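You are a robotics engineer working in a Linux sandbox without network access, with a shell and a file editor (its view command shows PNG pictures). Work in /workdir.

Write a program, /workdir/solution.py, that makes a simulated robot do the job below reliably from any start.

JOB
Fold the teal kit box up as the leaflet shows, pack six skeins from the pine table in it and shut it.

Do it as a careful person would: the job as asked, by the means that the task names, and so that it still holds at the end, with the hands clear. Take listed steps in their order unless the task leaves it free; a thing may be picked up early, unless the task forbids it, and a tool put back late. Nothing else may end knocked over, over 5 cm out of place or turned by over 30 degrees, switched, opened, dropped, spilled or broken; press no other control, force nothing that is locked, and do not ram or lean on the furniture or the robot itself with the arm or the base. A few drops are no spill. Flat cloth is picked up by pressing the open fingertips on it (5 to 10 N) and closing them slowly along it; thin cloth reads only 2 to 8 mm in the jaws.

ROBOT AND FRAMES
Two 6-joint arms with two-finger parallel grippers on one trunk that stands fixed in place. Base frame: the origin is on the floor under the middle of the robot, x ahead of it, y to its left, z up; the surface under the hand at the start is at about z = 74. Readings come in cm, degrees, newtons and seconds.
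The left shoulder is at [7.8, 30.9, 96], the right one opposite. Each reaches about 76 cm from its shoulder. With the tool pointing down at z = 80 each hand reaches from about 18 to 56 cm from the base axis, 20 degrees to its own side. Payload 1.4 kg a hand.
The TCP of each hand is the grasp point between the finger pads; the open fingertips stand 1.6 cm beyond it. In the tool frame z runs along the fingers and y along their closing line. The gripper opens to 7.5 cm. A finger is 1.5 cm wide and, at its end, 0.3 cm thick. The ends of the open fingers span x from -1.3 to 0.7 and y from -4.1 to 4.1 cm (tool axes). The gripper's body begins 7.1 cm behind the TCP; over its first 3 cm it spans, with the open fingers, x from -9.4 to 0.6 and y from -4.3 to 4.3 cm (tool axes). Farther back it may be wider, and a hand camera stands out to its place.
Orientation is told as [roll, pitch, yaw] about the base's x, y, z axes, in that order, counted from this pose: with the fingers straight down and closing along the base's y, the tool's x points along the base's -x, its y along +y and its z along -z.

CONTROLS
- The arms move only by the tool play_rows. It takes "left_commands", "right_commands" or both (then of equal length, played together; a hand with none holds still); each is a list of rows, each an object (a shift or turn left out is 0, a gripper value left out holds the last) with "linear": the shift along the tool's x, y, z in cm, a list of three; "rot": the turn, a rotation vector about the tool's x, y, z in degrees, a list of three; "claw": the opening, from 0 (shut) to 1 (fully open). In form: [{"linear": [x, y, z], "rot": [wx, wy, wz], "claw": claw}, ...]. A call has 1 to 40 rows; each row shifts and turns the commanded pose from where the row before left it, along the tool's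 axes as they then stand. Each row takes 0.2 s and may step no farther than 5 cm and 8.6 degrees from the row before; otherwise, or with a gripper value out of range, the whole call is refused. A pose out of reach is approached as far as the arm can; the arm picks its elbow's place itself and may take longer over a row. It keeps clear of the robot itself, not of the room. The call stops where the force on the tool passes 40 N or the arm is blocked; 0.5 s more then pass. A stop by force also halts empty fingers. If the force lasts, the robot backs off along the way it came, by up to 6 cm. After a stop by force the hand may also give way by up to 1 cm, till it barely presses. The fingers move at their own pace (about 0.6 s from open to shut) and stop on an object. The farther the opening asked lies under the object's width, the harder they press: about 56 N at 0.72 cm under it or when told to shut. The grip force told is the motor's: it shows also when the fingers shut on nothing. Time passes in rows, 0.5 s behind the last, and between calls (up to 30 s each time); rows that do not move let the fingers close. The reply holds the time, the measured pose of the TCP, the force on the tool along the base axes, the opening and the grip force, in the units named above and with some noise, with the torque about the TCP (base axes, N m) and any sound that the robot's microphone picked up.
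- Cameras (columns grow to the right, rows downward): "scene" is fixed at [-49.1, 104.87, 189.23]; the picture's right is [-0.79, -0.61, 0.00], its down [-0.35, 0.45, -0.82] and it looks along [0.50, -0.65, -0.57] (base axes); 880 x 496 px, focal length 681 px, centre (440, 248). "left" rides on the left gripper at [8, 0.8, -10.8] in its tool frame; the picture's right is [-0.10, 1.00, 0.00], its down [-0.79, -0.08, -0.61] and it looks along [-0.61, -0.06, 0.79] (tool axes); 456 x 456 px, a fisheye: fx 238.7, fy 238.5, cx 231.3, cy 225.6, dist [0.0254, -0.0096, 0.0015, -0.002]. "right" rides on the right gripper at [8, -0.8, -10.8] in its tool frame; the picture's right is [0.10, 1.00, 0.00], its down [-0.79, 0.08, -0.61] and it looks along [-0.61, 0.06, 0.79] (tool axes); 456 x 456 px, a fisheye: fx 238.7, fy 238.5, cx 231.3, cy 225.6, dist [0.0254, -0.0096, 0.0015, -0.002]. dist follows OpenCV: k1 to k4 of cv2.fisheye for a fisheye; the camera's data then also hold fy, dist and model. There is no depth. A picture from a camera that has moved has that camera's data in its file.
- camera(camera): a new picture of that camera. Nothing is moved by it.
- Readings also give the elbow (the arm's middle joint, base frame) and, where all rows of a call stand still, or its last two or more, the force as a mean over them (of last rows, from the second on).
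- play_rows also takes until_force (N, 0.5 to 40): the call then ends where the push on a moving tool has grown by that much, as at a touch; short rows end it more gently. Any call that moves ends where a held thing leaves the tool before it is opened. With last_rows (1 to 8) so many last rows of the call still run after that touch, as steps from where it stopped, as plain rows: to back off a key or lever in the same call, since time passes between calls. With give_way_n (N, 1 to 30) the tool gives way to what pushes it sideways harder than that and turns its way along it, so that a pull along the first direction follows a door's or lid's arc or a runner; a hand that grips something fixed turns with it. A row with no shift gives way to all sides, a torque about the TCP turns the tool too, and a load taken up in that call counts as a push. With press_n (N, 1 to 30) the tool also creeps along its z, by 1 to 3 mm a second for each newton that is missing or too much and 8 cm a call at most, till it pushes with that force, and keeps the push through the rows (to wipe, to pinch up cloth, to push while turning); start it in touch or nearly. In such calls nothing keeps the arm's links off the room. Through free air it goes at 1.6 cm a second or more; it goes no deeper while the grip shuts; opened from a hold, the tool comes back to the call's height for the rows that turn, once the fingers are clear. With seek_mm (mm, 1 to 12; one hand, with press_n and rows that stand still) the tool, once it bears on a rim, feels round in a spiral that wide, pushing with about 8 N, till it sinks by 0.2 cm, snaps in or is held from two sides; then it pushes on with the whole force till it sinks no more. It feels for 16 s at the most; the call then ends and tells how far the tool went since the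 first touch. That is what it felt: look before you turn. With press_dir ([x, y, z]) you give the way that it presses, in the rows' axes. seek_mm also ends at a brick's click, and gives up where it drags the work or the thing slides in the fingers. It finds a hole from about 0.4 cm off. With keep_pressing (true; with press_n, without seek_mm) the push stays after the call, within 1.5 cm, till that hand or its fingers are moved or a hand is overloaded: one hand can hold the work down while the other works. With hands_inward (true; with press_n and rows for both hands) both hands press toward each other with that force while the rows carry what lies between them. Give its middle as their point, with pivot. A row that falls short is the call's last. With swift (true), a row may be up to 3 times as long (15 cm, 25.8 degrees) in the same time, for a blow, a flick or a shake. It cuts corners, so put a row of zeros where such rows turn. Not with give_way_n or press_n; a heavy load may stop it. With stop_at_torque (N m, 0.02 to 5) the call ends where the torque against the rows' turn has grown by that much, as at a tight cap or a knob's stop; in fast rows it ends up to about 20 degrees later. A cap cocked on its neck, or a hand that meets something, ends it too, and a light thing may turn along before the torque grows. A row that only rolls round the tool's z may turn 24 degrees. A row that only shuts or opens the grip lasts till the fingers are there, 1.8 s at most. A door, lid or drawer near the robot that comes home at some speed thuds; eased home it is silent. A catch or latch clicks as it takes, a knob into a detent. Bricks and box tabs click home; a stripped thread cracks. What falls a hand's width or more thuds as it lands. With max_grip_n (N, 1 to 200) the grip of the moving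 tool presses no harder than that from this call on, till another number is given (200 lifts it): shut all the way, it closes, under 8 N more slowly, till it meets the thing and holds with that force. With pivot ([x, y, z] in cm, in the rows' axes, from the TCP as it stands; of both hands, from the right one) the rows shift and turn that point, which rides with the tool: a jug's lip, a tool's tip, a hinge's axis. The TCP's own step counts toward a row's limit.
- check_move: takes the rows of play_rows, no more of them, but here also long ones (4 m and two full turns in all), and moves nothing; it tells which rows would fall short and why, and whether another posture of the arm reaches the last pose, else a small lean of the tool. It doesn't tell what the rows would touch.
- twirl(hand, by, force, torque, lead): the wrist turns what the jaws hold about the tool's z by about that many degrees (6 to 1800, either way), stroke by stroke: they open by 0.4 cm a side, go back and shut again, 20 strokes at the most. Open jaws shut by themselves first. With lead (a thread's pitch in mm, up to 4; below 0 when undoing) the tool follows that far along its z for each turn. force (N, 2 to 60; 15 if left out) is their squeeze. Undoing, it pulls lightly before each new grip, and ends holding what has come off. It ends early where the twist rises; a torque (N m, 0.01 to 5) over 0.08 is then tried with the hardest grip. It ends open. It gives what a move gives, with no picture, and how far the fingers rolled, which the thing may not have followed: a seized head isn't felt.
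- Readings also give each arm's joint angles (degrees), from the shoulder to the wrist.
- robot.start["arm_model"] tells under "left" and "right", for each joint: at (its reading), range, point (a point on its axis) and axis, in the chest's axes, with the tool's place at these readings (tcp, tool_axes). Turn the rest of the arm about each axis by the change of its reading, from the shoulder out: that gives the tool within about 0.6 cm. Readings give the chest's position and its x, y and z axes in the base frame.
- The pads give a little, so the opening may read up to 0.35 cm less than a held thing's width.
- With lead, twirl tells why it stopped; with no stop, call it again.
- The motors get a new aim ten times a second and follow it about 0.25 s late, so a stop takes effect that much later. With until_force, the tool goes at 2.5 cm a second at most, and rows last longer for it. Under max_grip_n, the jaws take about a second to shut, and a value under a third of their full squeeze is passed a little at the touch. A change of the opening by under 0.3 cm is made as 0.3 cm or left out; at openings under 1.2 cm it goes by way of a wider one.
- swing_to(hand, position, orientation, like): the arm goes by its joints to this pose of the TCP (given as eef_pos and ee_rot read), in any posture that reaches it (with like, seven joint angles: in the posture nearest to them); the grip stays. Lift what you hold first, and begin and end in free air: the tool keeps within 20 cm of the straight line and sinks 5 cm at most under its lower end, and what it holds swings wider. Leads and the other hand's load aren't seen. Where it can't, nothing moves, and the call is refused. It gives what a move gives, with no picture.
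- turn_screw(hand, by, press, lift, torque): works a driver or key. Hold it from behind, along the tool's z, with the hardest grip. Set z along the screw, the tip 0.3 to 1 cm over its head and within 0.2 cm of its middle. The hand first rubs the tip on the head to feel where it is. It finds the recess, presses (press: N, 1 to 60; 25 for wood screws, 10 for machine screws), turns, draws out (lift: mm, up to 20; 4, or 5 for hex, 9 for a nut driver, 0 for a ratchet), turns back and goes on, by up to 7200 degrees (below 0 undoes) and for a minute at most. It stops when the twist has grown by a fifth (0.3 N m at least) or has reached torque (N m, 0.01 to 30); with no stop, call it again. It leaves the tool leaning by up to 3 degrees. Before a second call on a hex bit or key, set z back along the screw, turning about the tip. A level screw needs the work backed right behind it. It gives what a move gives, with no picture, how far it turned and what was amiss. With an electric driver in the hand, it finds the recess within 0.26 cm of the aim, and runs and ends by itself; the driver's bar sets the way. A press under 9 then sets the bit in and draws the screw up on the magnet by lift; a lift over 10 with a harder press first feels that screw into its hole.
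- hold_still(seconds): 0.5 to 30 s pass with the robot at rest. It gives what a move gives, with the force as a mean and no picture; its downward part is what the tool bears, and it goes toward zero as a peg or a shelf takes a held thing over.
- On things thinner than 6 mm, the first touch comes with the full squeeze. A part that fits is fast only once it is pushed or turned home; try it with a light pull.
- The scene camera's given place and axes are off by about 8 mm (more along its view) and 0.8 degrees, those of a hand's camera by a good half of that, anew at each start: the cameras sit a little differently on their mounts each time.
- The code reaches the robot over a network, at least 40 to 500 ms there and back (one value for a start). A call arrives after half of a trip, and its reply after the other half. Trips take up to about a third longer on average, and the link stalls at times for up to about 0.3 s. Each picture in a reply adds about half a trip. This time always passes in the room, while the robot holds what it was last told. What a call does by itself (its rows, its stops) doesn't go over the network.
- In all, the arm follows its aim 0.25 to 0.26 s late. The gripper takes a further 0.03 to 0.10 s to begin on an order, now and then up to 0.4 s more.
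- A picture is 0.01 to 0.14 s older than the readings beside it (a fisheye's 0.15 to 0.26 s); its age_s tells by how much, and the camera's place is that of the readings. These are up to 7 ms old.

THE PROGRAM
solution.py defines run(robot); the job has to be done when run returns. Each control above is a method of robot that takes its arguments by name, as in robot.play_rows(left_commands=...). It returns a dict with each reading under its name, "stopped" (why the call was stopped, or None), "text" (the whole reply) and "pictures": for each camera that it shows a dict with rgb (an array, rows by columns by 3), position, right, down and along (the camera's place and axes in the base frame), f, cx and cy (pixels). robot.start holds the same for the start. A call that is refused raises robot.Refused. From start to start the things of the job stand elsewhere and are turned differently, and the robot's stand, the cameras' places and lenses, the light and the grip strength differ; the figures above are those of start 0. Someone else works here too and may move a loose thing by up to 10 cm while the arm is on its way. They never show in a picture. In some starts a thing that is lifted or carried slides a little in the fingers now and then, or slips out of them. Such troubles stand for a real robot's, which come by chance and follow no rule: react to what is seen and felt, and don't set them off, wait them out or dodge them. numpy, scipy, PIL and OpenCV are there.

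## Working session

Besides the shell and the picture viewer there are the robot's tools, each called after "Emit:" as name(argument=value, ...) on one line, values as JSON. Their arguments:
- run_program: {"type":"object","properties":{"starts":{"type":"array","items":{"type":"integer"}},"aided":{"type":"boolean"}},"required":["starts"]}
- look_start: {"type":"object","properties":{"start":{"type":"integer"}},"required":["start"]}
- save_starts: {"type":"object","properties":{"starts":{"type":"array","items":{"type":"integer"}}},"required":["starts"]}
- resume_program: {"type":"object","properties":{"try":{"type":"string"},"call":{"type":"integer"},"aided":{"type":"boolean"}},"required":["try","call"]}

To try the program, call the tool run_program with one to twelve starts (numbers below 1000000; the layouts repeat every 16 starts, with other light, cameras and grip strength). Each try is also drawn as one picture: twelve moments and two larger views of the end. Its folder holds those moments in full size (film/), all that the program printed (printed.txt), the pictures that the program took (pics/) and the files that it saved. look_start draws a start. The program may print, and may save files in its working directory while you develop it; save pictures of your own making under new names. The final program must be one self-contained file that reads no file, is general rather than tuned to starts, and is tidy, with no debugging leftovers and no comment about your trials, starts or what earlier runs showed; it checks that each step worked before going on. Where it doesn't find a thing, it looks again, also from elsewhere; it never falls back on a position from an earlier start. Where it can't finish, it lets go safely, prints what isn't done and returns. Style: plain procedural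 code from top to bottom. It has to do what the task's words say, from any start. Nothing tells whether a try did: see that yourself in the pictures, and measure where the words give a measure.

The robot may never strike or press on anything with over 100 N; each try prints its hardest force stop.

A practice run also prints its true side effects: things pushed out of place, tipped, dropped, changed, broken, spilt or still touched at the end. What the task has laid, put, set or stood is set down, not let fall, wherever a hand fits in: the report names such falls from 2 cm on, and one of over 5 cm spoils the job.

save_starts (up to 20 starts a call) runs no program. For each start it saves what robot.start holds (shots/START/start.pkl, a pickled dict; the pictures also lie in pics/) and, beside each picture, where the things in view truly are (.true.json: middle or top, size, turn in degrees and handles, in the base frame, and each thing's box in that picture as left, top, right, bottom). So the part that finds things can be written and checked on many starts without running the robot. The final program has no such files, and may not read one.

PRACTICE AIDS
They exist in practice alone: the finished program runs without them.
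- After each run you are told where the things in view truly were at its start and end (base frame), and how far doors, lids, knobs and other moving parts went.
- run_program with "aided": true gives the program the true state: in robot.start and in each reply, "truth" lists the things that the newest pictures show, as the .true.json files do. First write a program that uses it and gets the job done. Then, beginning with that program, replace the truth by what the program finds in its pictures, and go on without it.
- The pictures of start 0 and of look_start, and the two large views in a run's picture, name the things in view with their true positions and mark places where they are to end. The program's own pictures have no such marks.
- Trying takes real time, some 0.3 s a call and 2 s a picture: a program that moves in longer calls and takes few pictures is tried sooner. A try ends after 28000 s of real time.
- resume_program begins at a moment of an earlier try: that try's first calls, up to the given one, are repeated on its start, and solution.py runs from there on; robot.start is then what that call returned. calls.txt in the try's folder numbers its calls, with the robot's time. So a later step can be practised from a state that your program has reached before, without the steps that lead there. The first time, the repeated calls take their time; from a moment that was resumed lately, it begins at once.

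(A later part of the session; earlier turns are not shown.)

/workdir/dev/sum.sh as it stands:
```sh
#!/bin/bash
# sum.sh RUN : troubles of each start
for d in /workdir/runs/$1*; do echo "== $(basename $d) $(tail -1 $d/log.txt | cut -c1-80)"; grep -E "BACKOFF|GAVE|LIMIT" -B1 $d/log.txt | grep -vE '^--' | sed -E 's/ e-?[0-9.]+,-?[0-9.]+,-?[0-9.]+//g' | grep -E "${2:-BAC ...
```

```bash
cd /workdir; dev/sum.sh 085 | cut -c1-260; cat src/h_front.py
```

```text
== 085_start47 FINISHED
   in -2.4,-0.1,0.2,0.0 2.7,5.9,0.2,0.0 2.5,-6.5,0.2,0.0 2.7,-0.1,0.2,0.0 -2.8,6.0,0.2,0.0 -2.6,-6.3,0.2,0.0
== 085_start49 MARK failed_fold_back_ears call 373 time 606.8 | sR=85 beR=-44 feR=90 sL=90 beL=
   BACKOFF Mishap('the front wall is not in the jaws')
   BACKOFF Mishap('the front wall is not in the jaws')
   BACKOFF Mishap('the front wall is not in the jaws')
GAVE UP GiveUp('the left back ear is not folded in')
== 085_start50 FINISHED
   in -2.1,5.7,0.2,0.0 2.8,0.1,0.2,0.0 2.8,6.2,0.2,0.0 2.5,-5.7,0.2,0.0 -2.8,-6.1,0.2,0.0 -2.0,-0.3,0.2,0.0
== 085_start51 FINISHED
   in -2.1,0.4,0.2,0.0 -2.2,-5.9,0.2,0.0 -2.7,6.6,0.2,0.0 2.8,6.0,0.2,0.0 3.1,-6.6,0.2,0.0 2.8,-0.3,0.2,0.0
== 085_start52 FINISHED
   in -2.5,-0.2,0.2,0.0 -2.8,5.7,0.2,0.0 2.8,5.8,0.2,0.0 2.7,-6.3,0.2,0.0 2.8,-0.2,0.2,0.0 -2.6,-6.5,0.2,0.0
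== 085_start53 FINISHED
   in -2.6,6.0,0.2,0.0 -2.2,-6.4,0.2,0.0 2.5,0.1,0.2,0.0 2.8,-5.6,0.2,0.0 2.8,5.9,0.2,0.0 -2.3,-0.1,0.2,0.0
== 085_start54 FINISHED
   in -2.4,0.0,0.2,0.0 -2.7,5.8,0.2,0.0 3.0,5.8,0.2,0.0 3.0,-5.7,0.2,0.0 2.7,0.2,0.2,0.0 -2.2,-5.7,0.2,0.0
== 085_start55 FINISHED
   BACKOFF Mishap('no skein in the jaws')
   in -2.7,-6.1,0.2,0.0 2.6,6.0,0.2,0.0 2.6,-5.8,0.2,0.0 2.6,0.2,0.2,0.0 -2.7,5.9,0.2,0.0 -2.2,-0.2,0.2,0.0
== 085_start56 FINISHED
   BACKOFF Mishap('no skein in the jaws')
   in -2.9,5.8,0.2,0.0 2.4,0.2,0.2,0.0 2.5,6.0,0.2,0.0 2.6,-5.7,0.2,0.0 -2.5,-6.1,0.2,0.0 -2.6,-0.1,0.2,0.0
== 085_start57 FINISHED
   in -2.4,-6.3,0.2,0.0 -2.5,-0.1,0.2,0.0 -2.6,5.8,0.2,0.0 2.6,5.9,0.2,0.0 3.0,-6.1,0.2,0.0 2.8,-0.3,0.2,0.0
== 085_start58 FINISHED
   in -2.7,-5.8,0.2,0.0 -2.0,0.1,0.6,11.0 2.8,5.7,0.2,0.0 2.6,-6.0,0.2,0.0 2.8,-0.1,0.2,0.0 -2.6,5.7,0.2,0.0
== 085_start59 FINISHED
   BACKOFF Mishap('no skein in the jaws')
   in 2.7,-5.8,0.2,0.0 -2.3,-5.9,0.2,0.0 -2.3,-0.1,0.2,0.0 2.7,6.5,0.2,0.0 2.6,0.3,0.2,0.0 -2.4,5.9,0.2,0.0


# ------------------------------------------------------------------ the front wall

def tip_box(s, end, top, goal):
    """Take the box by a side wall and tip it over its front (-1) or back (1) crease, so that the table folds that wall."""
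    grasp, tilt = ([1.5, 9.8, 1.9], 11) if end < 0 else ([2.5, 9.75, 2.2], -38)

    def at_wall(above, gap, tipped=0.):
        axes = blend(S.box, goal, min(1, tipped / 40)) @ hinge(Y * end * tipped, X * end * 6.9)
        return waypoint(s, stance(tilt=tilt), grasp + Z * above, gap, 0, rot(-Y * end * tipped) @ -Z * min(tipped / 3, 5.5), axes)

    travel(s, at_wall(8, 4))
    confirm_place(s)
    go(s, at_wall(0, 4))
    go(s, at_wall(0, .6), speed=5)
    grip(s)
    route = [at_wall(0, 0, tipped) for tipped in np.linspace(0, top, 9)]
    go(s, *route, speed=8, carrying=True)
    wait(5)
    go(s, *route[::-1], speed=8, carrying=True)
    grip(s, 4)
    let_go(s)


def near_hand():
    return 1 if S.place[1, 3] > 0 else -1


def start_front():
    def tip():
        shift_box(s, S.place)
        tip_box(s, -1, 45, frame(p=1.5 * X) @ S.place)

    s = near_hand()
    work('the front wall could not be started', tip, lambda: folded(s, {'front': 21}, 17), 5)


def at_front(s, x, z, gap, finger, push=(0, 0), tilt=-10):
    """A waypoint with the jaws across the front wall; finger 1 is the inner one."""
    return waypoint(s, stance(0, 0, -90, tilt), [x, 5.5, z], gap, finger, (push[0], 0, push[1]))


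def lift_front(s):
    """Raise the front wall, with the rim and the inner wall still in line with it, by the edge of the inner wall."""
    def at_edge(angle, *push):
        z = 9.85 * sind(angle) - 1.7
        return at_front(s, -6.9 - 9.85 * cosd(angle), z, 3, -1, push, np.interp(z, [2, 6], [0, -10]))

    now = S.angles['front']
    travel(s, at_front(s, -17.4, 9, 3, -1))
    confirm_place(s)
    go(s, at_front(s, -17.4, 9.85 * sind(now) - 1.7, 3, -1, tilt=0))
    go(s, at_edge(now, 0, 0), at_edge(now + 2, 3, 2), speed=5)
    go(s, *[at_edge(angle, 3, np.interp(angle, [35, 80], [3, 0])) for angle in np.linspace(now + 8, 92, 9)], speed=8)
    wait(4)
    go(s, at_edge(70, 0, 0), at_front(s, -14.3, 7, 3, -1), at_front(s, -14.3, 10, 3, -1))


def roll_front(s):
    """Push the front wall upright and roll the inner wall over it with one finger, while the other comes to lie before it."""
    def rolling(angle, onward, inward, gap):
        push = onward * cosd(angle) - inward * sind(angle), -onward * sind(angle) - inward * cosd(angle)
        return at_front(s, -6.9 + 4.4 * sind(angle) - .3 * cosd(angle), 4.83 + 4.4 * cosd(angle) + .1 * sind(angle), gap, 1, push)

    travel(s, at_front(s, -14.3, 10, 0, 1))
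    go(s, at_front(s, -14.3, 6.4, 0, 1))
    go(s, at_front(s, -12.6, 7, 0, 1), at_front(s, -10.2, 8.6, 0, 1, (1.5, 0)), rolling(0, 2.5, 0, 0), speed=8)
    for step in ((20, 5.5, 1.5, 0), (45, 5.5, 1.5, 2.2), (70, 5.5, .5, 4.8), (90, 5.5, 0, 5.1)):
        go(s, rolling(*step), speed=6)


def catch_front(s):
    """With the inner wall already rolled over, push the front wall upright and bring the other finger over the inner wall."""
    travel(s, at_front(s, -11.5, 10, OPEN, -1))
    go(s, at_front(s, -11.5, 3.2, OPEN, -1))
    go(s, *[at_front(s, -7.1 - 4.1 * cosd(angle), 4.1 * sind(angle), OPEN, -1, (3, 0)) for angle in (50, 70, 90)], speed=6)
    go(s, at_front(s, -7.2, 4.3, OPEN, -1, (2, 0)), at_front(s, -7.2, 4.3, 4.7, -1, (2, 0)), speed=4)


def squeeze_front(s):
    """Squeeze the two walls together low down, which slides the tabs over the floor to their slots."""
    for x, z, gap, down in ((-7.3, 3.4, 4.6, 6), (-7.3, 2.5, 4.2, 7), (-7.25, 1.7, 3.6, 6)):
        go(s, at_front(s, x, z, gap, -1, (0, -down)), speed=6)
    for down in np.arange(5, 20, 2.5):
        go(s, at_front(s, -7.25, 1.2, 2.9, -1, (0, -down)), speed=6)
        if fingertip(s)[2] < 1.35:      # held higher up, the tabs jam on the floor
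            break
    low = fingertip(s)[2]
    go(s, at_front(s, -7.1, low, 1.2, -1), speed=3)
    grip(s)
    wait(2)
    if opening(s) > 1.1:
        go(s, at_front(s, -6.55, low + .7, 0, 0, (0, 4)), speed=3)
        wait(1)
    go(s, at_front(s, -6.55, low, 0, 0), speed=3)
    grip(s, 0, 15)


def press_rim(s):
    """Press on the rim till the tabs click into their slots; the other hand lets the walls go meanwhile."""
    def at(z, down=0.):
        return waypoint(s, stance(-90, 30, 90), [-6.5, 6, z], push=-down * Z)

    clicks = S.clicks
    rise(s, 8)
    go(s, at(8), at(6.2))
    go(s, at(5.1, 2), speed=2.5)
    go(s, at(5.1, 18))
    grip(-s, 2.2)
    for down in (18, 24, 30):
        go(s, at(5, down))
        wait(1)
        if S.clicks > clicks or fingertip(s)[2] < 4:
            break


def lock_front():
    def fold():
        shift_box(-s, S.place)
        hold_floor(-s, 5.5, 3, 24, (-110, 32, 75))
        if S.angles['front'] < 40:
            lift_front(s)
        if S.angles.get('inner', 0) < 25:
            roll_front(s)
        else:
            catch_front(s)
        squeeze_front(s)
        press_rim(-s)
        let_go(-s)
        let_go(s)

    def check():
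        states = [dict(front=front, rim=rim, inner=inner) for front, rim, inner in ((89.5, 80, 99), (52, 55, 55), (52, 55, 5), (35, 0, 0))]
        inspect(-s, ['front'], states)
        home(-s)
        return S.angles['front'] > 82      # only the tabs can hold it up like that

    s = -near_hand()
    work('the inner wall is not locked', fold, check, 4)
    S.angles.update(front=89.5, rim=80, inner=99)
```

```bash
cd /workdir && awk '/MARK fold_front_ears/{p=1} p' runs/085_start49/log.txt | cut -c1-230 | head -150
```

```text
MARK fold_front_ears call 235 time 383.8 | sR=90 beR=-44 feR=89 sL=90 beL=-42 feL=88
236 travel:579<tip_box:1189 R 1.50,9.81,10.21 e-0.0,0.0,0.3 F-0,-0,0 o4.0 | 
   LOOK#35 R confirm_place:1022<tip_box True 39.9,-0.3,0.6 true 40.2,-0.2,74.2,0.0,0.0 fit 111/0.65/0.00/0.12
238 tip_box:1191<tip R 1.45,9.65,1.98 e-0.0,-0.1,0.1 F0,-0,-0 o4.0 | 
239 tip_box:1192<tip R 1.28,9.68,1.83 e-0.2,-0.1,-0.1 F0,0,1 o0.5 | 
240 grip:598<tip_box:1193 R 1.35,9.73,1.82 e-0.1,-0.1,-0.1 F0,0,1 o0.2 | box 40.1,-0.1,74.1,0.0,0.0 
241 tip_box:1195<tip R -2.13,9.69,6.92 e-1.2,0.1,-0.4 F2,1,-4 o0.2 | box 38.2,-0.2,78.8,0.0,42.0 sR=89 back=-1 front=42
242 wait:606<tip_box:1196 R -2.13,9.70,6.91 e-1.2,0.1,-0.4 F2,1,-5 o0.2 | 
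243 tip_box:1197<tip R 1.52,9.85,1.94 e0.0,0.1,0.0 F-0,-0,-0 o0.2 | box 40.4,-0.3,74.2,0.0,0.0 back=-0 front=21 feL=88
244 grip:598<tip_box:1198 R 1.52,9.84,1.95 e0.0,0.0,0.1 F-0,-0,-0 o4.0 | 
245 rise:613<let_go:861 R 1.60,9.94,9.93 e0.1,0.1,-0.1 F0,-0,1 o4.0 | 
246 travel:579<home:630 R -8.45,26.91,19.07 e-0.2,0.2,0.1 F0,-0,1 o7.5 | 
248 travel:579<inspect:792 R -0.08,7.97,18.18 e-0.0,-0.0,0.2 F0,-0,-1 o7.5 | 
   LOOK#36 R inspect:793<folded True 40.4,-0.4,0.6 true 40.4,-0.3,74.2,0.0,0.0 front=22.9(21.2) fit 189/0.88/0.00/0.13
250 travel:579<home:630 R -8.77,26.82,19.12 e-0.1,0.3,0.1 F0,-0,1 o7.5 | 
MARK start_front call 251 time 413.3 | sR=89 beR=-44 feR=89 sL=90 beL=-42 feL=88 front=21
252 travel:579<hold_floor:1070 R 5.42,3.09,11.21 e-0.1,0.1,0.2 F-0,-0,1 o0.0 | 
   LOOK#37 R confirm_place:1022<hold_floor True 40.3,-0.3,0.4 true 40.4,-0.3,74.2,0.0,0.0 fit 154/0.89/0.00/0.11
254 hold_floor:1072<fold R 5.54,3.07,1.41 e0.0,0.1,0.2 F0,-1,-0 o0.0 | 
255 hold_floor:1073<fold R 5.18,3.07,0.11 e-0.3,0.1,0.2 F0,-1,-3 o0.0 | box 40.4,-0.3,74.1,0.0,0.0 
256 hold_floor:1074<fold R 5.17,3.24,-0.37 e-0.3,0.2,-0.3 F0,-0,-24 o0.0 | 
257 travel:579<lift_front:1227 L -17.45,5.56,8.92 e-0.1,0.1,-0.1 F0,-0,1 o3.0 | 
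259 wait:606<look:773 L -17.45,5.56,8.93 e-0.1,0.1,-0.1 F0,-0,1 o3.0 R 5.15,3.24,-0.38 e-0.3,0.2,-0.3 F0,-0,-24 o0.0 | 
261 wait:606<look:773 L -17.45,5.55,8.93 e-0.1,0.0,-0.1 F0,-0,1 o3.0 R 5.15,3.24,-0.38 e-0.3,0.2,-0.3 F0,-0,-24 o0.0 | 
263 wait:606<look:773 L -17.44,5.54,8.93 e-0.0,0.0,-0.1 F0,-0,1 o3.0 R 5.15,3.24,-0.38 e-0.3,0.2,-0.3 F0,-0,-24 o0.0 | 
265 wait:606<look:773 L -17.44,5.53,8.93 e-0.0,0.0,-0.1 F0,-0,0 o3.0 R 5.15,3.24,-0.38 e-0.3,0.2,-0.3 F0,-0,-25 o0.0 | 
   LOOK#38 L confirm_place:1022<lift_front True 40.1,-0.4,0.5 true 40.4,-0.3,74.1,0.0,0.0 fit 114/0.80/0.00/0.11
266 lift_front:1229<fold L -17.47,5.53,2.22 e-0.1,0.0,0.1 F0,-0,0 o3.0 | front=15
267 lift_front:1230<fold L -16.41,5.53,2.60 e-0.6,0.0,0.1 F4,0,0 o3.0 | front=19
268 lift_front:1231<fold L -5.99,5.23,8.45 e0.6,-0.3,0.3 F2,0,-1 o3.0 | inner=6 rim=7 feL=90 front=90
269 wait:606<lift_front:1232 L -5.97,5.23,8.45 e0.6,-0.3,0.3 F2,0,-1 o3.0 R 5.16,3.25,-0.38 e-0.3,0.2,-0.3 F0,-1,-25 o0.0 | box 40.5,-0.3,74.1,0.0,0.0 
270 lift_front:1233<fold L -14.26,5.49,10.04 e0.0,-0.0,0.0 F0,-0,-0 o3.0 | inner=1 rim=1 feL=88 front=50
271 travel:579<roll_front:1242 L -14.30,5.46,10.03 e0.0,-0.0,0.0 F-0,-0,-0 o0.0 | 
272 roll_front:1243<fold L -14.48,5.58,6.31 e-0.2,0.1,-0.1 F-0,0,0 o0.0 | 
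273 roll_front:1244<fold L -6.46,5.48,9.23 e0.7,-0.0,0.0 F1,-0,1 o0.0 | inner=3 rim=4 feL=90 front=90
274 roll_front:1246<fold L -4.86,5.51,8.82 e0.8,0.0,-0.2 F3,-0,-1 o0.0 | inner=13 rim=15
275 roll_front:1246<fold L -3.88,5.55,7.82 e0.1,0.1,-0.2 F3,-0,-5 o2.2 | inner=14 rim=34
276 roll_front:1246<fold L -2.57,5.49,6.03 e0.3,-0.0,-0.4 F0,0,-3 o4.7 | feL=91 inner=13 rim=64
277 roll_front:1246<fold L -2.44,5.47,4.44 e0.1,-0.0,-0.5 F-1,0,-4 o5.0 | feL=90 inner=12 rim=86
278 squeeze_front:1260<fold L -7.26,5.48,3.25 e0.0,-0.0,-0.1 F-0,-0,-6 o4.6 | rim=98 inner=15
279 squeeze_front:1260<fold L -7.15,5.47,2.20 e0.1,-0.0,-0.3 F-1,0,-5 o4.2 | inner=30
280 squeeze_front:1260<fold L -7.05,5.42,1.72 e0.2,-0.1,0.1 F-1,-0,-7 o3.5 | inner=40
281 squeeze_front:1262<fold L -7.10,5.39,1.04 e0.1,-0.1,-0.1 F-1,-0,-5 o2.7 | inner=56
282 squeeze_front:1266<fold L -6.74,5.52,1.21 e0.4,0.0,0.2 F-1,-1,0 o1.4 | box 40.5,-0.3,74.3,0.0,1.0 inner=98 front=89 back=1 rim=73
283 grip:598<squeeze_front:1267 L -7.06,5.50,1.13 e0.0,-0.0,0.1 F-1,0,2 o0.9 | box 40.5,-0.3,74.1,0.0,0.0 inner=112 back=0 front=90 rim=68
284 wait:606<squeeze_front:1268 L -7.08,5.49,1.13 e0.0,-0.0,0.1 F-1,0,2 o0.9 R 5.17,3.24,-0.37 e-0.3,0.2,-0.3 F-0,-0,-25 o0.0 | 
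285 squeeze_front:1272<fold L -6.49,5.49,1.14 e0.1,-0.0,0.1 F-1,0,1 o0.9 | 
286 grip:598<squeeze_front:1273 L -6.49,5.48,1.14 e0.1,-0.0,0.1 F-1,0,1 o0.9 | 
287 rise:613<press_rim:1282 R 5.61,2.92,8.05 e0.1,-0.1,0.0 F-0,-0,-2 o0.0 | box 40.4,-0.3,74.2,0.0,0.0 inner=111 rim=69
288 press_rim:1283<fold R -6.48,6.07,6.29 e0.0,0.1,0.1 F-0,-1,-1 o0.0 | box 40.3,-0.3,74.2,0.0,1.0 feR=90
289 press_rim:1284<fold R -6.85,6.37,5.10 e-0.4,0.4,-0.0 F0,-1,-2 o0.0 | 
290 press_rim:1285<fold R -6.87,6.61,4.80 e-0.4,0.6,-0.3 F0,-1,-18 o0.0 | box 40.3,-0.2,74.2,0.0,0.0 inner=110 rim=70
291 grip:598<press_rim:1286 L -6.69,5.51,1.15 e-0.1,0.0,0.1 F-0,0,1 o2.2 | inner=108
292 press_rim:1288<fold R -6.87,6.58,4.80 e-0.4,0.6,-0.2 F0,-1,-18 o0.0 | 
293 wait:606<press_rim:1289 L -6.68,5.51,1.16 e-0.1,0.0,0.1 F-0,0,1 o2.2 R -6.88,6.58,4.80 e-0.4,0.6,-0.2 F0,-1,-18 o0.0 | 
294 press_rim:1288<fold R -7.03,6.64,4.64 e-0.5,0.6,-0.4 F0,-0,-23 o0.0 | 
295 wait:606<press_rim:1289 L -6.67,5.50,1.17 e-0.1,-0.0,0.1 F-0,0,1 o2.2 R -7.04,6.64,4.64 e-0.5,0.6,-0.4 F0,-0,-23 o0.0 | 
296 press_rim:1288<fold R -7.33,6.81,4.25 e-0.8,0.8,-0.7 F-0,0,-29 o0.0 | inner=107
297 wait:606<press_rim:1289 L -6.67,5.49,1.17 e-0.1,-0.0,0.1 F-0,0,1 o2.2 R -7.34,6.79,4.25 e-0.8,0.8,-0.7 F-0,0,-29 o0.0 | 
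298 rise:613<let_go:861 R -6.58,5.97,10.16 e-0.1,-0.0,0.2 F-0,1,1 o0.0 | 
299 travel:579<home:630 R -8.85,26.79,19.14 e-0.2,0.2,0.1 F0,-0,2 o7.5 | 
301 rise:613<let_go:861 L -6.58,5.45,10.15 e-0.0,-0.0,0.1 F0,-0,-0 o2.2 | 
302 travel:579<home:630 L -8.12,27.44,18.98 e-0.0,-0.0,-0.0 F0,0,2 o7.5 | 
304 travel:579<inspect:792 R -0.05,7.93,17.96 e0.0,-0.1,-0.0 F0,-0,-1 o7.5 | 
   LOOK#39 R inspect:793<check True 40.2,-0.2,0.3 true 40.3,-0.2,74.2,0.0,0.0 front=88.7(89.7) fit 172/0.86/0.01/0.13
306 travel:579<home:630 R -8.59,26.84,18.95 e-0.3,0.1,-0.1 F0,-0,2 o7.5 | 
MARK lock_front call 307 time 495.1 | sR=89 beR=-44 feR=90 sL=90 beL=-42 feL=90 front=90 inner=107 rim=70
308 travel:579<take_front:1337 L -6.53,7.21,9.88 e-0.2,0.2,-0.1 F0,-1,-1 o4.0 | 
   LOOK#40 L confirm_place:1022<take_front True 40.2,-0.1,0.2 true 40.3,-0.2,74.2,0.0,0.0 fit 126/0.67/0.01/0.12
310 take_front:1339<slide L -6.40,7.02,2.99 e-0.0,0.0,-0.0 F0,-1,-1 o4.0 | 
311 take_front:1340<slide L -6.41,7.02,2.94 e-0.1,0.0,-0.1 F0,-1,-2 o1.2 | 
312 grip:598<take_front:1341 L -6.42,6.98,2.93 e-0.1,-0.0,-0.1 F0,-1,-1 o0.9 | rim=69 inner=111
313 slide:1361<work L -10.24,7.40,2.94 e-0.2,0.2,-0.1 F0,0,0 o0.9 | box 36.7,0.5,74.2,1.0,0.0 
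314 release_front:1352<slide L -6.17,7.14,9.99 e0.2,0.1,-0.0 F-0,-0,-0 o3.5 | box 37.3,0.5,74.2,0.0,0.0 feL=88 inner=65 rim=55 front=52 feR=89
315 travel:579<home:630 L -4.51,27.04,18.93 e-0.0,0.0,-0.1 F-0,-0,0 o7.5 | 
317 travel:579<inspect:792 L -0.12,8.09,17.90 e-0.1,0.1,-0.1 F-0,-0,2 o7.5 | 
319 wait:606<look:773 L -0.12,8.08,17.90 e-0.1,0.1,-0.1 F-0,-0,2 o7.5 R -4.78,27.11,19.00 e-0.3,0.1,-0.0 F0,-0,2 o7.5 | 
   LOOK#41 L inspect:793<check True 37.2,0.5,0.2 true 37.3,0.5,74.2,0.0,0.0 fit 152/0.69/0.00/0.13
321 travel:579<home:630 L -5.20,26.54,18.95 e-0.1,0.0,-0.0 F-0,-0,2 o7.5 | 
323 travel:579<take_front:1337 R -6.56,7.07,9.78 e-0.2,0.1,-0.2 F-0,1,2 o4.0 | 
   LOOK#42 R confirm_place:1022<take_front True 37.2,0.5,0.1 true 37.3,0.5,74.2,0.0,0.0 fit 100/0.55/0.00/0.13
325 take_front:1339<hold_front R -6.94,6.55,3.22 e-0.6,-0.5,0.2 F1,1,-1 o4.0 | box 39.0,1.2,74.4,1.0,2.0 feR=84 inner=69 front=21 rim=62 sR=90 feL=86
326 take_front:1340<hold_front R -6.58,6.33,3.38 e-0.2,-0.7,0.4 F1,1,-3 o1.2 | box 38.2,1.4,79.2,3.0,47.0 feR=86 sR=89 inner=64 rim=56 front=47 feL=87 back=-1
327 grip:598<take_front:1341 R -6.88,6.24,3.58 e-0.5,-0.8,0.6 F1,-0,-5 o0.2 | box 41.8,1.3,76.8,1.0,22.0 feR=84 inner=57 rim=34 front=22 sR=85
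   BACKOFF Mishap('the front wall is not in the jaws')
328 rise:613<back_off:850 L -5.27,26.58,18.96 e-0.1,0.1,-0.0 F0,-0,2 o7.5 | box 42.4,1.3,74.3,1.0,1.0 front=1
329 rise:613<back_off:850 R -6.57,6.50,3.19 e-0.2,-0.5,0.2 F0,1,-1 o1.5 | box 42.2,1.3,74.2,2.0,1.0 rim=43 front=4
330 rise:613<back_off:855 L -5.29,26.66,23.86 e-0.1,0.2,-0.1 F0,-0,3 o7.5 | 
331 travel:579<home:630 L -5.28,26.62,18.85 e-0.1,0.1,-0.2 F0,-0,2 o7.5 | 
333 rise:613<back_off:855 R -6.49,6.63,17.11 e-0.1,-0.4,0.1 F-0,2,2 o1.5 | box 40.8,0.8,74.2,1.0,0.0 inner=56 front=17
334 travel:579<home:630 R -5.44,27.58,18.84 e-0.1,0.1,-0.2 F0,-0,2 o7.5 | 
336 travel:579<inspect:792 L -0.06,8.05,17.77 e-0.1,0.1,-0.2 F-0,-0,2 o7.5 | back=-0
   LOOK#43 L inspect:793<folded True 40.8,0.8,0.9 true 40.8,0.8,74.2,1.0,0.0 beL=-42.7(-42.2) fit 153/0.68/0.00/0.13
338 travel:579<home:630 L -8.37,26.28,18.99 e0.0,-0.0,-0.0 F-0,0,-0 o7.5 | 
340 travel:579<take_front:1337 R -6.49,7.15,9.92 e-0.1,0.1,-0.1 F0,-0,-0 o4.0 | 
   LOOK#44 R confirm_place:1022<take_front False 40.8,0.8,0.9 true 40.8,0.8,74.2,1.0,0.0 fit 75/0.47/0.00/0.15
342 take_front:1339<hold_front R -6.51,7.10,3.00 e-0.2,0.1,0.0 F0,-0,0 o4.0 | 
343 take_front:1340<hold_front R -6.48,7.13,3.00 e-0.1,0.1,0.0 F0,-0,-0 o1.3 | 
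344 grip:598<take_front:1341 R -6.48,7.12,2.99 e-0.1,0.1,-0.0 F-0,-0,0 o0.2 | box 40.9,0.8,74.2,1.0,0.0 feR=90
   BACKOFF Mishap('the front wall is not in the jaws')
345 rise:613<back_off:850 L -8.46,26.31,18.99 e-0.1,-0.0,-0.0 F-0,0,0 o7.5 | 
346 rise:613<back_off:850 R -6.50,7.11,2.99 e-0.2,0.1,-0.0 F-0,-0,1 o1.4 | 
347 rise:613<back_off:855 L -8.49,26.55,23.92 e-0.1,0.2,-0.1 F0,-0,3 o7.5 | 
348 travel:579<home:630 L -8.39,26.53,18.99 e-0.0,0.2,-0.0 F-0,-0,0 o7.5 | 
350 rise:613<back_off:855 R -6.29,7.08,17.18 e0.1,0.1,0.2 F-0,0,1 o1.4 | 
351 travel:579<home:630 R -9.25,27.73,18.88 e-0.0,0.1,-0.1 F0,-0,1 o7.5 | 
353 travel:579<inspect:792 L 0.16,7.94,18.05 e0.0,-0.1,0.1 F-0,-0,-0 o7.5 | 
   LOOK#45 L inspect:793<folded True 41.1,0.9,1.1 true 40.9,0.8,74.2,1.0,0.0 beL=-43.3(-42.2) fit 136/0.62/0.00/0.14
355 travel:579<home:630 L -8.80,26.35,19.00 e-0.2,0.1,0.0 F0,-0,1 o7.5 | 
357 travel:579<take_front:1337 R -6.49,6.91,9.79 e-0.1,-0.1,-0.2 F-0,1,2 o4.2 | 
   LOOK#46 R confirm_place:1022<take_front False 41.1,0.9,1.1 true 40.9,0.8,74.2,1.0,0.0 fit 77/0.49/0.00/0.12
359 take_front:1339<hold_front R -6.48,6.91,2.87 e-0.1,-0.1,-0.1 F-0,1,2 o4.2 | 
360 take_front:1340<hold_front R -6.51,6.87,2.80 e-0.2,-0.1,-0.2 F-0,1,3 o1.3 | 
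361 grip:598<take_front:1341 R -6.59,6.90,2.76 e-0.2,-0.1,-0.2 F-0,2,3 o0.2 | box 41.1,0.8,74.2,1.0,0.0 
   BACKOFF Mishap('the front wall is not in the jaws')
362 rise:613<back_off:850 L -8.88,26.36,19.05 e-0.3,0.1,0.1 F0,-0,1 o7.5 | 
363 rise:613<back_off:850 R -6.59,6.90,2.76 e-0.2,-0.1,-0.2 F-0,2,3 o1.4 | 
364 rise:613<back_off:855 L -8.54,26.39,23.85 e0.0,0.1,-0.2 F0,-0,3 o7.5 | 
365 travel:579<home:630 L -8.63,26.45,18.94 e-0.0,0.2,-0.1 F0,-0,1 o7.5 | 
367 rise:613<back_off:855 R -6.43,7.02,16.96 e-0.1,0.0,-0.0 F-0,1,1 o1.4 | 
368 travel:579<home:630 R -9.80,27.86,18.86 e-0.2,0.1,-0.1 F0,-0,3 o7.5 | 
370 travel:579<inspect:792 L 0.06,7.76,18.02 e-0.1,-0.2,0.0 F0,0,-1 o7.5 | 
   LOOK#47 L inspect:793<folded True 41.2,0.9,1.4 true 41.1,0.8,74.2,1.0,0.0 beL=-43.2(-42.2) fit 133/0.60/0.00/0.14
372 travel:579<home:630 L -8.69,26.33,19.13 e-0.1,0.0,0.1 F-0,0,-0 o7.5 | 
GAVE UP GiveUp('the left back ear is not folded in')
MARK failed_fold_back_ears call 373 time 606.8 | sR=85 beR=-44 feR=90 sL=90 beL=-42 feL=87 front=17 inner=56 rim=43
```

```bash
cd /workdir && for r in runs/08[235]_*; do echo "== $(basename $r) $(awk '/squeeze_front/{p=1} /MARK lock_front/{p=0} p' $r/log.txt | grep -E 'grip.*squeeze|press_rim|click' | grep -v 'rise' | sed -E 's/^[0-9]+ //; s/box [^ ]+ ?//; s/(feL|feR|back|sR|sL|front)=[-0-9]+ ?//g; s/ e[-0-9.,]+//g; s/:[0-9]+//g; s/<fold//' | awk '{ if ($1 ~ /TEXT/) {printf "CLICK; "; next} o=""; for(i=1;i<=NF;i++) if ($i ~ /^(inner|rim)=/) o=o" "$i; if ($1=="press_rim") {split($3,a,","); split($4,f,","); printf "P%s/%s/%s%s; ",a[1],a[3],f[3],o} else if ($1 ~ /^grip/) printf "G%s%s; ",$5,o; else if (o!="") printf "w%s; ",o }' | sed 's/inner=/i/g; s/rim=/r/g')"; done
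```

```text
== 082_start18 Go0.9 i110 r70; Go0.9; P-6.41/6.35/1; P-6.79/5.09/-1; P-6.78/4.81/-17 i106 r75; Go2.2 i92 r87; CLICK; P-6.75/4.66/-17 i91 r88; 
== 082_start19 Go0.9 i110 r70; Go0.9; P-6.52/6.33/-0; P-6.78/5.15/-2; P-6.80/4.82/-17 i100 r80; Go2.2 i91 r88; CLICK; P-6.74/4.73/-17 i90 r89; 
== 082_start20 Go0.8 i112 r68; Go0.9; P-6.50/6.39/-1; P-6.83/5.08/-2; P-6.85/4.82/-18 i110 r70; Go2.2 i93 r86; CLICK; P-6.76/4.64/-17 i91 r88; 
== 082_start21 Go0.9 i110; Go0.9; P-6.51/6.23/-1 r72; P-6.69/5.19/-3; P-6.73/4.88/-17 i106 r74; Go2.2 i92 r87; CLICK; P-6.68/4.70/-17 i90 r89; 
== 082_start22 Go0.9 i101 r79; Go0.9; P-6.90/5.94/2; P-6.98/5.03/-1 i101; P-7.04/4.69/-15 r80; Go2.2 i91 r88; CLICK; P-7.00/4.61/-16; 
== 082_start23 Go0.9 i110 r70; Go0.9; P-6.43/6.28/-1; P-6.79/5.07/-2; P-6.89/4.78/-18 i107 r73; Go2.2 i92 r88; CLICK; P-6.82/4.60/-18 i91 r88; 
== 082_start24 Go0.9 i110 r70; Go0.9; P-6.46/6.13/-2; P-6.71/5.11/-3; P-6.75/4.85/-18 i107 r74; Go2.2 i91 r88; CLICK; P-6.67/4.67/-18 i90 r89; 
== 082_start25 Go0.9 i110 r70; Go0.9; P-6.52/6.29/-0; P-6.82/5.22/-3; P-6.81/4.84/-17 i102 r79; Go2.2 i92 r87; CLICK; P-6.75/4.73/-17 i91 r88; 
== 082_start26 Go0.8 i110 r70; Go0.9; P-6.46/6.30/-1; P-6.81/5.11/-2; P-6.80/4.81/-17 i103 r78; Go2.2 i91 r88; CLICK; P-6.77/4.67/-16; w i91; 
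== 082_start27 Go0.9 i110 r71; Go0.9; P-6.53/6.17/1; P-6.95/5.14/-2; P-6.99/4.78/-18 i107 r73; Go2.2 i92 r87; CLICK; P-6.90/4.65/-18; 
== 082_start29 Go0.9 i110 r70; Go0.9; P-6.43/6.16/-0; P-6.78/5.16/-2; P-6.84/4.83/-18 i108 r72; Go2.2 i92 r87; CLICK; P-6.79/4.68/-18 i91 r88; 
== 082_start30 Go0.8 i110 r70; Go0.9; P-6.62/6.21/-0 r71; P-6.80/5.22/-3; P-6.92/4.83/-18 i107 r73; Go2.2 i93 r86; CLICK; P-6.90/4.70/-18; w i92 r87; 
== 083_start13 Go0.8 i112 r68; Go0.9; P-6.58/6.25/0; P-6.86/5.16/-2; P-6.95/4.84/-17 i108 r72; Go2.2 i91 r88; CLICK; P-6.90/4.65/-17; 
== 083_start17 Go0.9 i110 r70; Go0.9; P-6.69/6.07/0; P-6.81/5.12/-2; P-6.84/4.80/-17 i105 r75; Go2.2 i91 r88; CLICK; P-6.77/4.67/-17 i90 r89; 
== 083_start28 Go0.9 i110 r70; Go0.9; P-6.39/6.06/1; P-6.82/5.11/-2; P-6.83/4.85/-18 i106 r74; Go2.2 i92 r87; CLICK; P-6.81/4.71/-17; w i92 r88; 
== 083_start31 Go0.9 i110 r70; Go0.9; P-6.51/6.46/-1; P-6.80/5.11/-3; P-6.90/4.77/-18 i106 r74; Go2.2 i93 r86; CLICK; P-6.84/4.66/-17 i92 r87; 
== 083_start32 Go0.9 i109 r71; Go0.9; P-6.44/6.15/-1; P-6.67/5.09/-3; P-6.65/4.80/-17 i107 r73; Go2.2 i91 r88; CLICK; P-6.55/4.64/-17; 
== 083_start35 Go0.9 i110; Go0.9; P-7.04/6.14/2; P-6.92/5.11/-1; P-6.85/4.89/-17 i105 r75; Go2.2 i91 r88; CLICK; P-6.78/4.71/-16 i90 r90; 
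== 083_start36 Go0.9 i112 r68; Go0.9; P-6.39/6.01/0; P-6.66/5.11/-3; P-6.73/4.86/-17 i110 r71; Go2.2 i92 r87; CLICK; P-6.67/4.68/-17; 
== 083_start38 Go0.8 i111 r69; Go0.9; P-6.55/6.27/-0 i110 r70; P-6.73/5.11/-2; P-6.80/4.79/-17 i108 r72; Go2.2 i92 r87; CLICK; P-6.77/4.64/-16 i91 r88; 
== 083_start41 Go0.8 i112 r68; Go0.9; P-6.19/5.25/4; P-6.20/5.08/-3; P-6.21/4.69/-17 i100 r81; CLICK; Go2.2 i91 r88; P-6.08/4.57/-18; 
== 083_start44 Go0.9 i110 r70; Go0.9; P-6.51/6.18/-1; P-6.84/5.16/-3; P-6.90/4.85/-18 i103 r78; Go2.2 i91 r88; CLICK; P-6.84/4.73/-18; w i90 r89; 
== 083_start47 
== 083_start48 Go0.9 i109 r71; Go0.9; P-6.74/6.38/-1; P-6.79/5.11/-2; P-6.74/4.84/-17 i106 r74; Go2.2 i91 r88; CLICK; P-6.72/4.68/-17; 
== 085_start47 Go0.9 i112 r68; Go0.9; P-6.54/6.12/0; P-6.84/5.18/-3; P-6.89/4.83/-17 i105 r75; Go2.2 i93 r86; CLICK; P-6.87/4.71/-17 i91 r88; 
== 085_start49 Go0.9 i112 r68; Go0.9; P-6.48/6.29/-1; P-6.85/5.10/-2; P-6.87/4.80/-18 i110 r70; Go2.2 i108; P-6.87/4.80/-18; P-7.03/4.64/-23; P-7.33/4.25/-29 i107; 
== 085_start50 Go0.9 i112 r68; Go0.9; P-6.42/6.17/-1; P-6.83/5.14/-2; P-6.88/4.90/-17; Go2.2 i92 r88; CLICK; P-6.78/4.75/-17; w i91 r88; 
== 085_start51 Go0.9 i110 r71; Go0.9; P-6.31/6.27/-1; P-6.67/5.10/-3; P-6.71/4.81/-17 i101 r79; Go2.2 i91 r88; CLICK; P-6.61/4.71/-17 i90; w r89; 
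== 085_start52 Go0.9 i112 r68; Go0.9; P-6.57/6.26/0; P-6.96/5.13/-2; P-7.00/4.85/-17; Go2.2 i92 r87; CLICK; P-6.91/4.66/-17; 
== 085_start53 Go0.9 i112 r68; Go0.9; P-6.52/6.20/-1; P-6.90/5.22/-2; P-6.93/4.89/-17 i103 r77; Go2.2 i92 r87; CLICK; P-6.83/4.75/-17 i91 r88; 
== 085_start54 Go0.9 i110 r70; Go0.9; P-6.51/6.23/-0; P-6.74/5.13/-2; P-6.81/4.82/-18 i107 r73; Go2.2 i91 r88; CLICK; P-6.71/4.66/-17; 
== 085_start55 Go0.9 i112 r68; Go0.9; P-6.87/6.08/0; P-6.87/5.12/-2; P-6.99/4.81/-17 i110 r70; Go2.2 i92 r88; CLICK; P-6.90/4.63/-17 i91 r88; 
== 085_start56 Go0.8 i110; Go0.9; P-6.11/5.31/4; P-6.19/5.08/-1; P-6.15/4.75/-18 i99 r81; CLICK; Go2.2 i92 r87; P-6.09/4.67/-18; 
== 085_start57 Go0.9 i110; Go0.9; P-6.40/6.15/-1 r71; P-6.73/5.17/-3; P-6.80/4.86/-18 i108 r72; Go2.2 i92 r87; CLICK; P-6.71/4.69/-18; 
== 085_start58 Go0.8 i110; Go0.9; P-6.40/5.82/3; P-6.62/5.14/-0; P-6.54/4.76/-16 i100 r80; CLICK; Go2.2 i92 r88; P-6.49/4.65/-16 i91 r88; 
== 085_start59 Go0.9 i110 r70; Go0.9; P-6.52/6.26/-0; P-6.79/5.16/-3; P-6.83/4.80/-18 i105 r75; Go2.2 i93 r86; CLICK; P-6.78/4.68/-17; 
```

```bash
cd /workdir; cat src/b_card.py | head -60
```

```text
2:Leaflet: 1 flat, 2 sides up, 3 front ears in, 4 front wall up, 5 inner wall rolled over (tabs in slots), 6 back ears in,
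3-7 back wall up, 8 lid wings + tuck flap folded, 9 lid shut (wings + flap inside).
4-shots/0..15 = saved starts. Box base centre x 32..47, y -8..7, heading +-28 deg; skeins 3 each side, up to x=69.5.
5-Scene cam pose differs hugely between starts.
--
11:- lateral stiffness ~2.5 N/cm. Force stop resets cmd of BOTH hands to measured. Leaning 45deg + pushing 3.5cm on table jams (46N).
12-- LIFTING a flat panel: other hand presses floor; OPEN gripper, inner pad face of outer finger against card edge, lean 8..20deg (35+ fails; closed tip/back side fails), cmd 3.5cm beyond edge, then rise -> edge sticks by friction.
13:- joint stiffness K=(80,80,80,10,10,10) Nm/rad; friction bands deg (.2,.65,.45,.35,.35,.32). q_cmd = q + K^-1 J^T F + band*dir (motion2.py). Camera (tool x=+8,z=-10.8) hits table/skeins when leaning >40deg with spin 0.
14-- cmd tracking may be lost when a row falls short (arms too near each other)
15-- lift works best lean 8, horizontal push 8N (+2.5 up), don't rotate finger early. Side crease ~0.2Nm at 17deg, springs back fully from 17deg. 12N+ push slides the blank (hold 20N).
16-- friction lift slips off at ~25deg (mu~1); after 23deg rest is 5-6deg (elastic ~17deg) -> 2 stages: friction lift to ~21, release, then slide ONE open finger under.
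--
21:- CORRECTION: rest ~0.5*fold (135->68); 135 looks like a joint limit (earlier table had finger still propping)
22-- creep: holding >=5 s gives rest = 0.6*held angle (137->82), no later recovery. Side >135 bends the ears outward (ear edge hits walls) - don't. Broken-in side is soft (~0.11 Nm/rad)
23-- f1.py: fold_side (136, hold 6 s -> 79), fold_ear by pinch+twist (140 -> 82) work. run 018 call 44 = 'ears' state
24-- row shortfall ("would meet the other arm / robot's body" in text) leaves cmd at the achieved pose. dev/dry.py [state.pkl] = offline clearance check (coll.py); need hands >3.5, platform >4.5 in that model
25:- friction lift on inner wall's free edge FAILS (3 creases buckle, tip slips at 35deg). Trying: pinch side wall, tip box about front crease against table
26-- f2.py: tip_forward (pinch side, tip 45, hold 5 s -> front rests 20) and push_front (-> 90, rest 50; ears go to 90) WORK. run 023 call 70 = 'front'
27-- rolling virgin rim by pushing FAILS: front wall goes to 98, ears to 130, inner wall lands on ears. -> pre-fold rim by pinch first
28-## context 3
--
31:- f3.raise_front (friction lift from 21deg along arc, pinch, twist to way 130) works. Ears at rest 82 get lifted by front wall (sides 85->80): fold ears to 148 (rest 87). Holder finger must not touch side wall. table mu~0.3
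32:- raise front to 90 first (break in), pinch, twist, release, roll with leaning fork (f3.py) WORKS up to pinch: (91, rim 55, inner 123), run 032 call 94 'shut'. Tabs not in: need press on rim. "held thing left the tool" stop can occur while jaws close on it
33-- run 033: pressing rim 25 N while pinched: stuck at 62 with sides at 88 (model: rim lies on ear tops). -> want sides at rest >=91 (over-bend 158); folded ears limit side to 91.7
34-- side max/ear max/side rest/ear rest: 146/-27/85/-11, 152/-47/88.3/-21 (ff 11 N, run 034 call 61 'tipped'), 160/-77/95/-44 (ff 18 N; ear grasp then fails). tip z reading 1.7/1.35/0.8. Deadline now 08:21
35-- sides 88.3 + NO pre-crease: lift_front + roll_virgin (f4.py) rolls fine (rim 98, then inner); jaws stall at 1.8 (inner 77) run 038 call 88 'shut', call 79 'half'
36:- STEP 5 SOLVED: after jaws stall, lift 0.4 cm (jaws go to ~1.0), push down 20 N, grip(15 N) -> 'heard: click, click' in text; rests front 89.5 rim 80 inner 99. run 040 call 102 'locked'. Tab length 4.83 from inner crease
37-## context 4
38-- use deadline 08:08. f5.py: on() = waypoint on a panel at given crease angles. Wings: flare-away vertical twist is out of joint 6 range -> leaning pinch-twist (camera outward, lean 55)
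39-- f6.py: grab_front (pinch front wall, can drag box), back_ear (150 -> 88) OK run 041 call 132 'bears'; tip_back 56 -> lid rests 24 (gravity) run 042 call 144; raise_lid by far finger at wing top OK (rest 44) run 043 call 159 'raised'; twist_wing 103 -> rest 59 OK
--
53:- fingertip ends have same friction as table -> can't slide flat blank; fold first side in place, then shift_box by pinching it. Elbow < 30 deg: unsteady, silent shortfall (home() resyncs with swing_to). dev/show.py RUN "[idx]" cols scale overlay -> tmp/v.png; dev/base.py = offline import
54-## context 8
55-- ported h_front.py, i_back.py: all work first time on start 0 (run 066 call 500 = state_fold_flap). dev/dry2.py (see tmp/d1.py) = offline limits/clearance; dev/L.sh RUN [from] = compact log. Leaflet foot x>=55, leans back
56-## context 9
--

# ------------------------------------------------------------------ the card

CARD = 0.25


def panel_table():
    """For each panel: its parent, a point on its crease, the way from the crease into it, and its outline when flat."""
    def whole(*half):
        return list(half) + [(x, -y) for x, y in half[::-1]]

    table = {'floor': (None, None, None, whole((-6.9, 9.65), (6.9, 9.65))),
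             'front': ('floor', (-6.9, 0), (-1, 0), whole((-11.6, 9.65), (-6.9, 9.65))),
             'rim': ('front', (-11.6, 0), (-1, 0), whole((-12.3, 9.35), (-11.6, 9.35))),
             'inner': ('rim', (-12.3, 0), (-1, 0), whole((-16.75, 3.65), (-17, 3.8), (-17, 6.8), (-16.75, 6.95), (-16.75, 9.2), (-12.3, 9.35))),
             'back': ('floor', (6.9, 0), (1, 0), whole((6.9, 9.65), (11.6, 9.65))),
             'lid': ('back', (11.6, 0), (1, 0), whole((11.6, 9.3), (24.4, 9.3))),
             'flap': ('lid', (24.4, 0), (1, 0), whole((24.4, 8.7), (28.2, 7.6)))}
    for s in HAND:
        for name, parent, at, way, outline in (
                ('side', 'floor', (0, 9.65), (0, 1), [(-6.55, 14.35), (6.55, 14.35), (6.55, 9.65), (-6.55, 9.65)]),
                ('front ear', ('side', s), (-6.55, 0), (-1, 0), [(-12.4, 13.2), (-10.8, 14.2), (-6.55, 14.2), (-6.55, 9.95), (-12.4, 9.95)]),
                ('back ear', ('side', s), (6.55, 0), (1, 0), [(6.55, 14.2), (10.3, 14.2), (11.9, 13.2), (11.9, 9.95), (6.55, 9.95)]),
                ('wing', 'lid', (0, 9.3), (0, 1), [(12.3, 9.3), (12.3, 9.8), (13.6, 11.4), (16.4, 13.1), (22.3, 13.1), (23.8, 9.7), (23.8, 9.3)])):
            table[name, s] = (parent, (at[0], s * at[1]), (way[0], s * way[1]), [(x, s * y) for x, y in outline][::s])
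    return table


PANELS = panel_table()
INDEX = {name: k for k, name in enumerate(PANELS)}


def cell(points):
    """Row and column of points of the flat blank in BLANK."""
    return tuple(np.clip(np.rint((np.moveaxis(np.asarray(points)[..., :2], -1, 0) + 32) * 20), 0, 1279).astype(int))


def draw_blank():
    """A map of the flat blank that holds each panel's index, and -1 off the card."""
    blank = np.full((1280, 1280), -1, np.int16)
    for name, panel in PANELS.items():
        cv2.fillPoly(blank, [np.column_stack(cell(panel[3])[::-1]).astype(np.int32)], INDEX[name])
    return blank


BLANK = draw_blank()


def sample_edges():
    """Points along the panels' outlines: their panel, place, outward normal, and whether the card is cut there."""
    rows = []
    for name, panel in PANELS.items():
        outline = np.array(panel[3])
        for a, b in zip(outline, np.roll(outline, -1, 0)):
            length = np.linalg.norm(b - a)
            normal = np.array([a[1] - b[1], b[0] - a[0]]) / length
            count = int(length / .7) if length > 1 else 0
            rows += [[INDEX[name], *(a + (b - a) * (k + .7) / (count + .4)), 0, *normal, 0] for k in range(count)]
    rows = np.array(rows)
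    return SimpleNamespace(panel=rows[:, 0].astype(int), point=rows[:, 1:4], normal=rows[:, 4:7],
```

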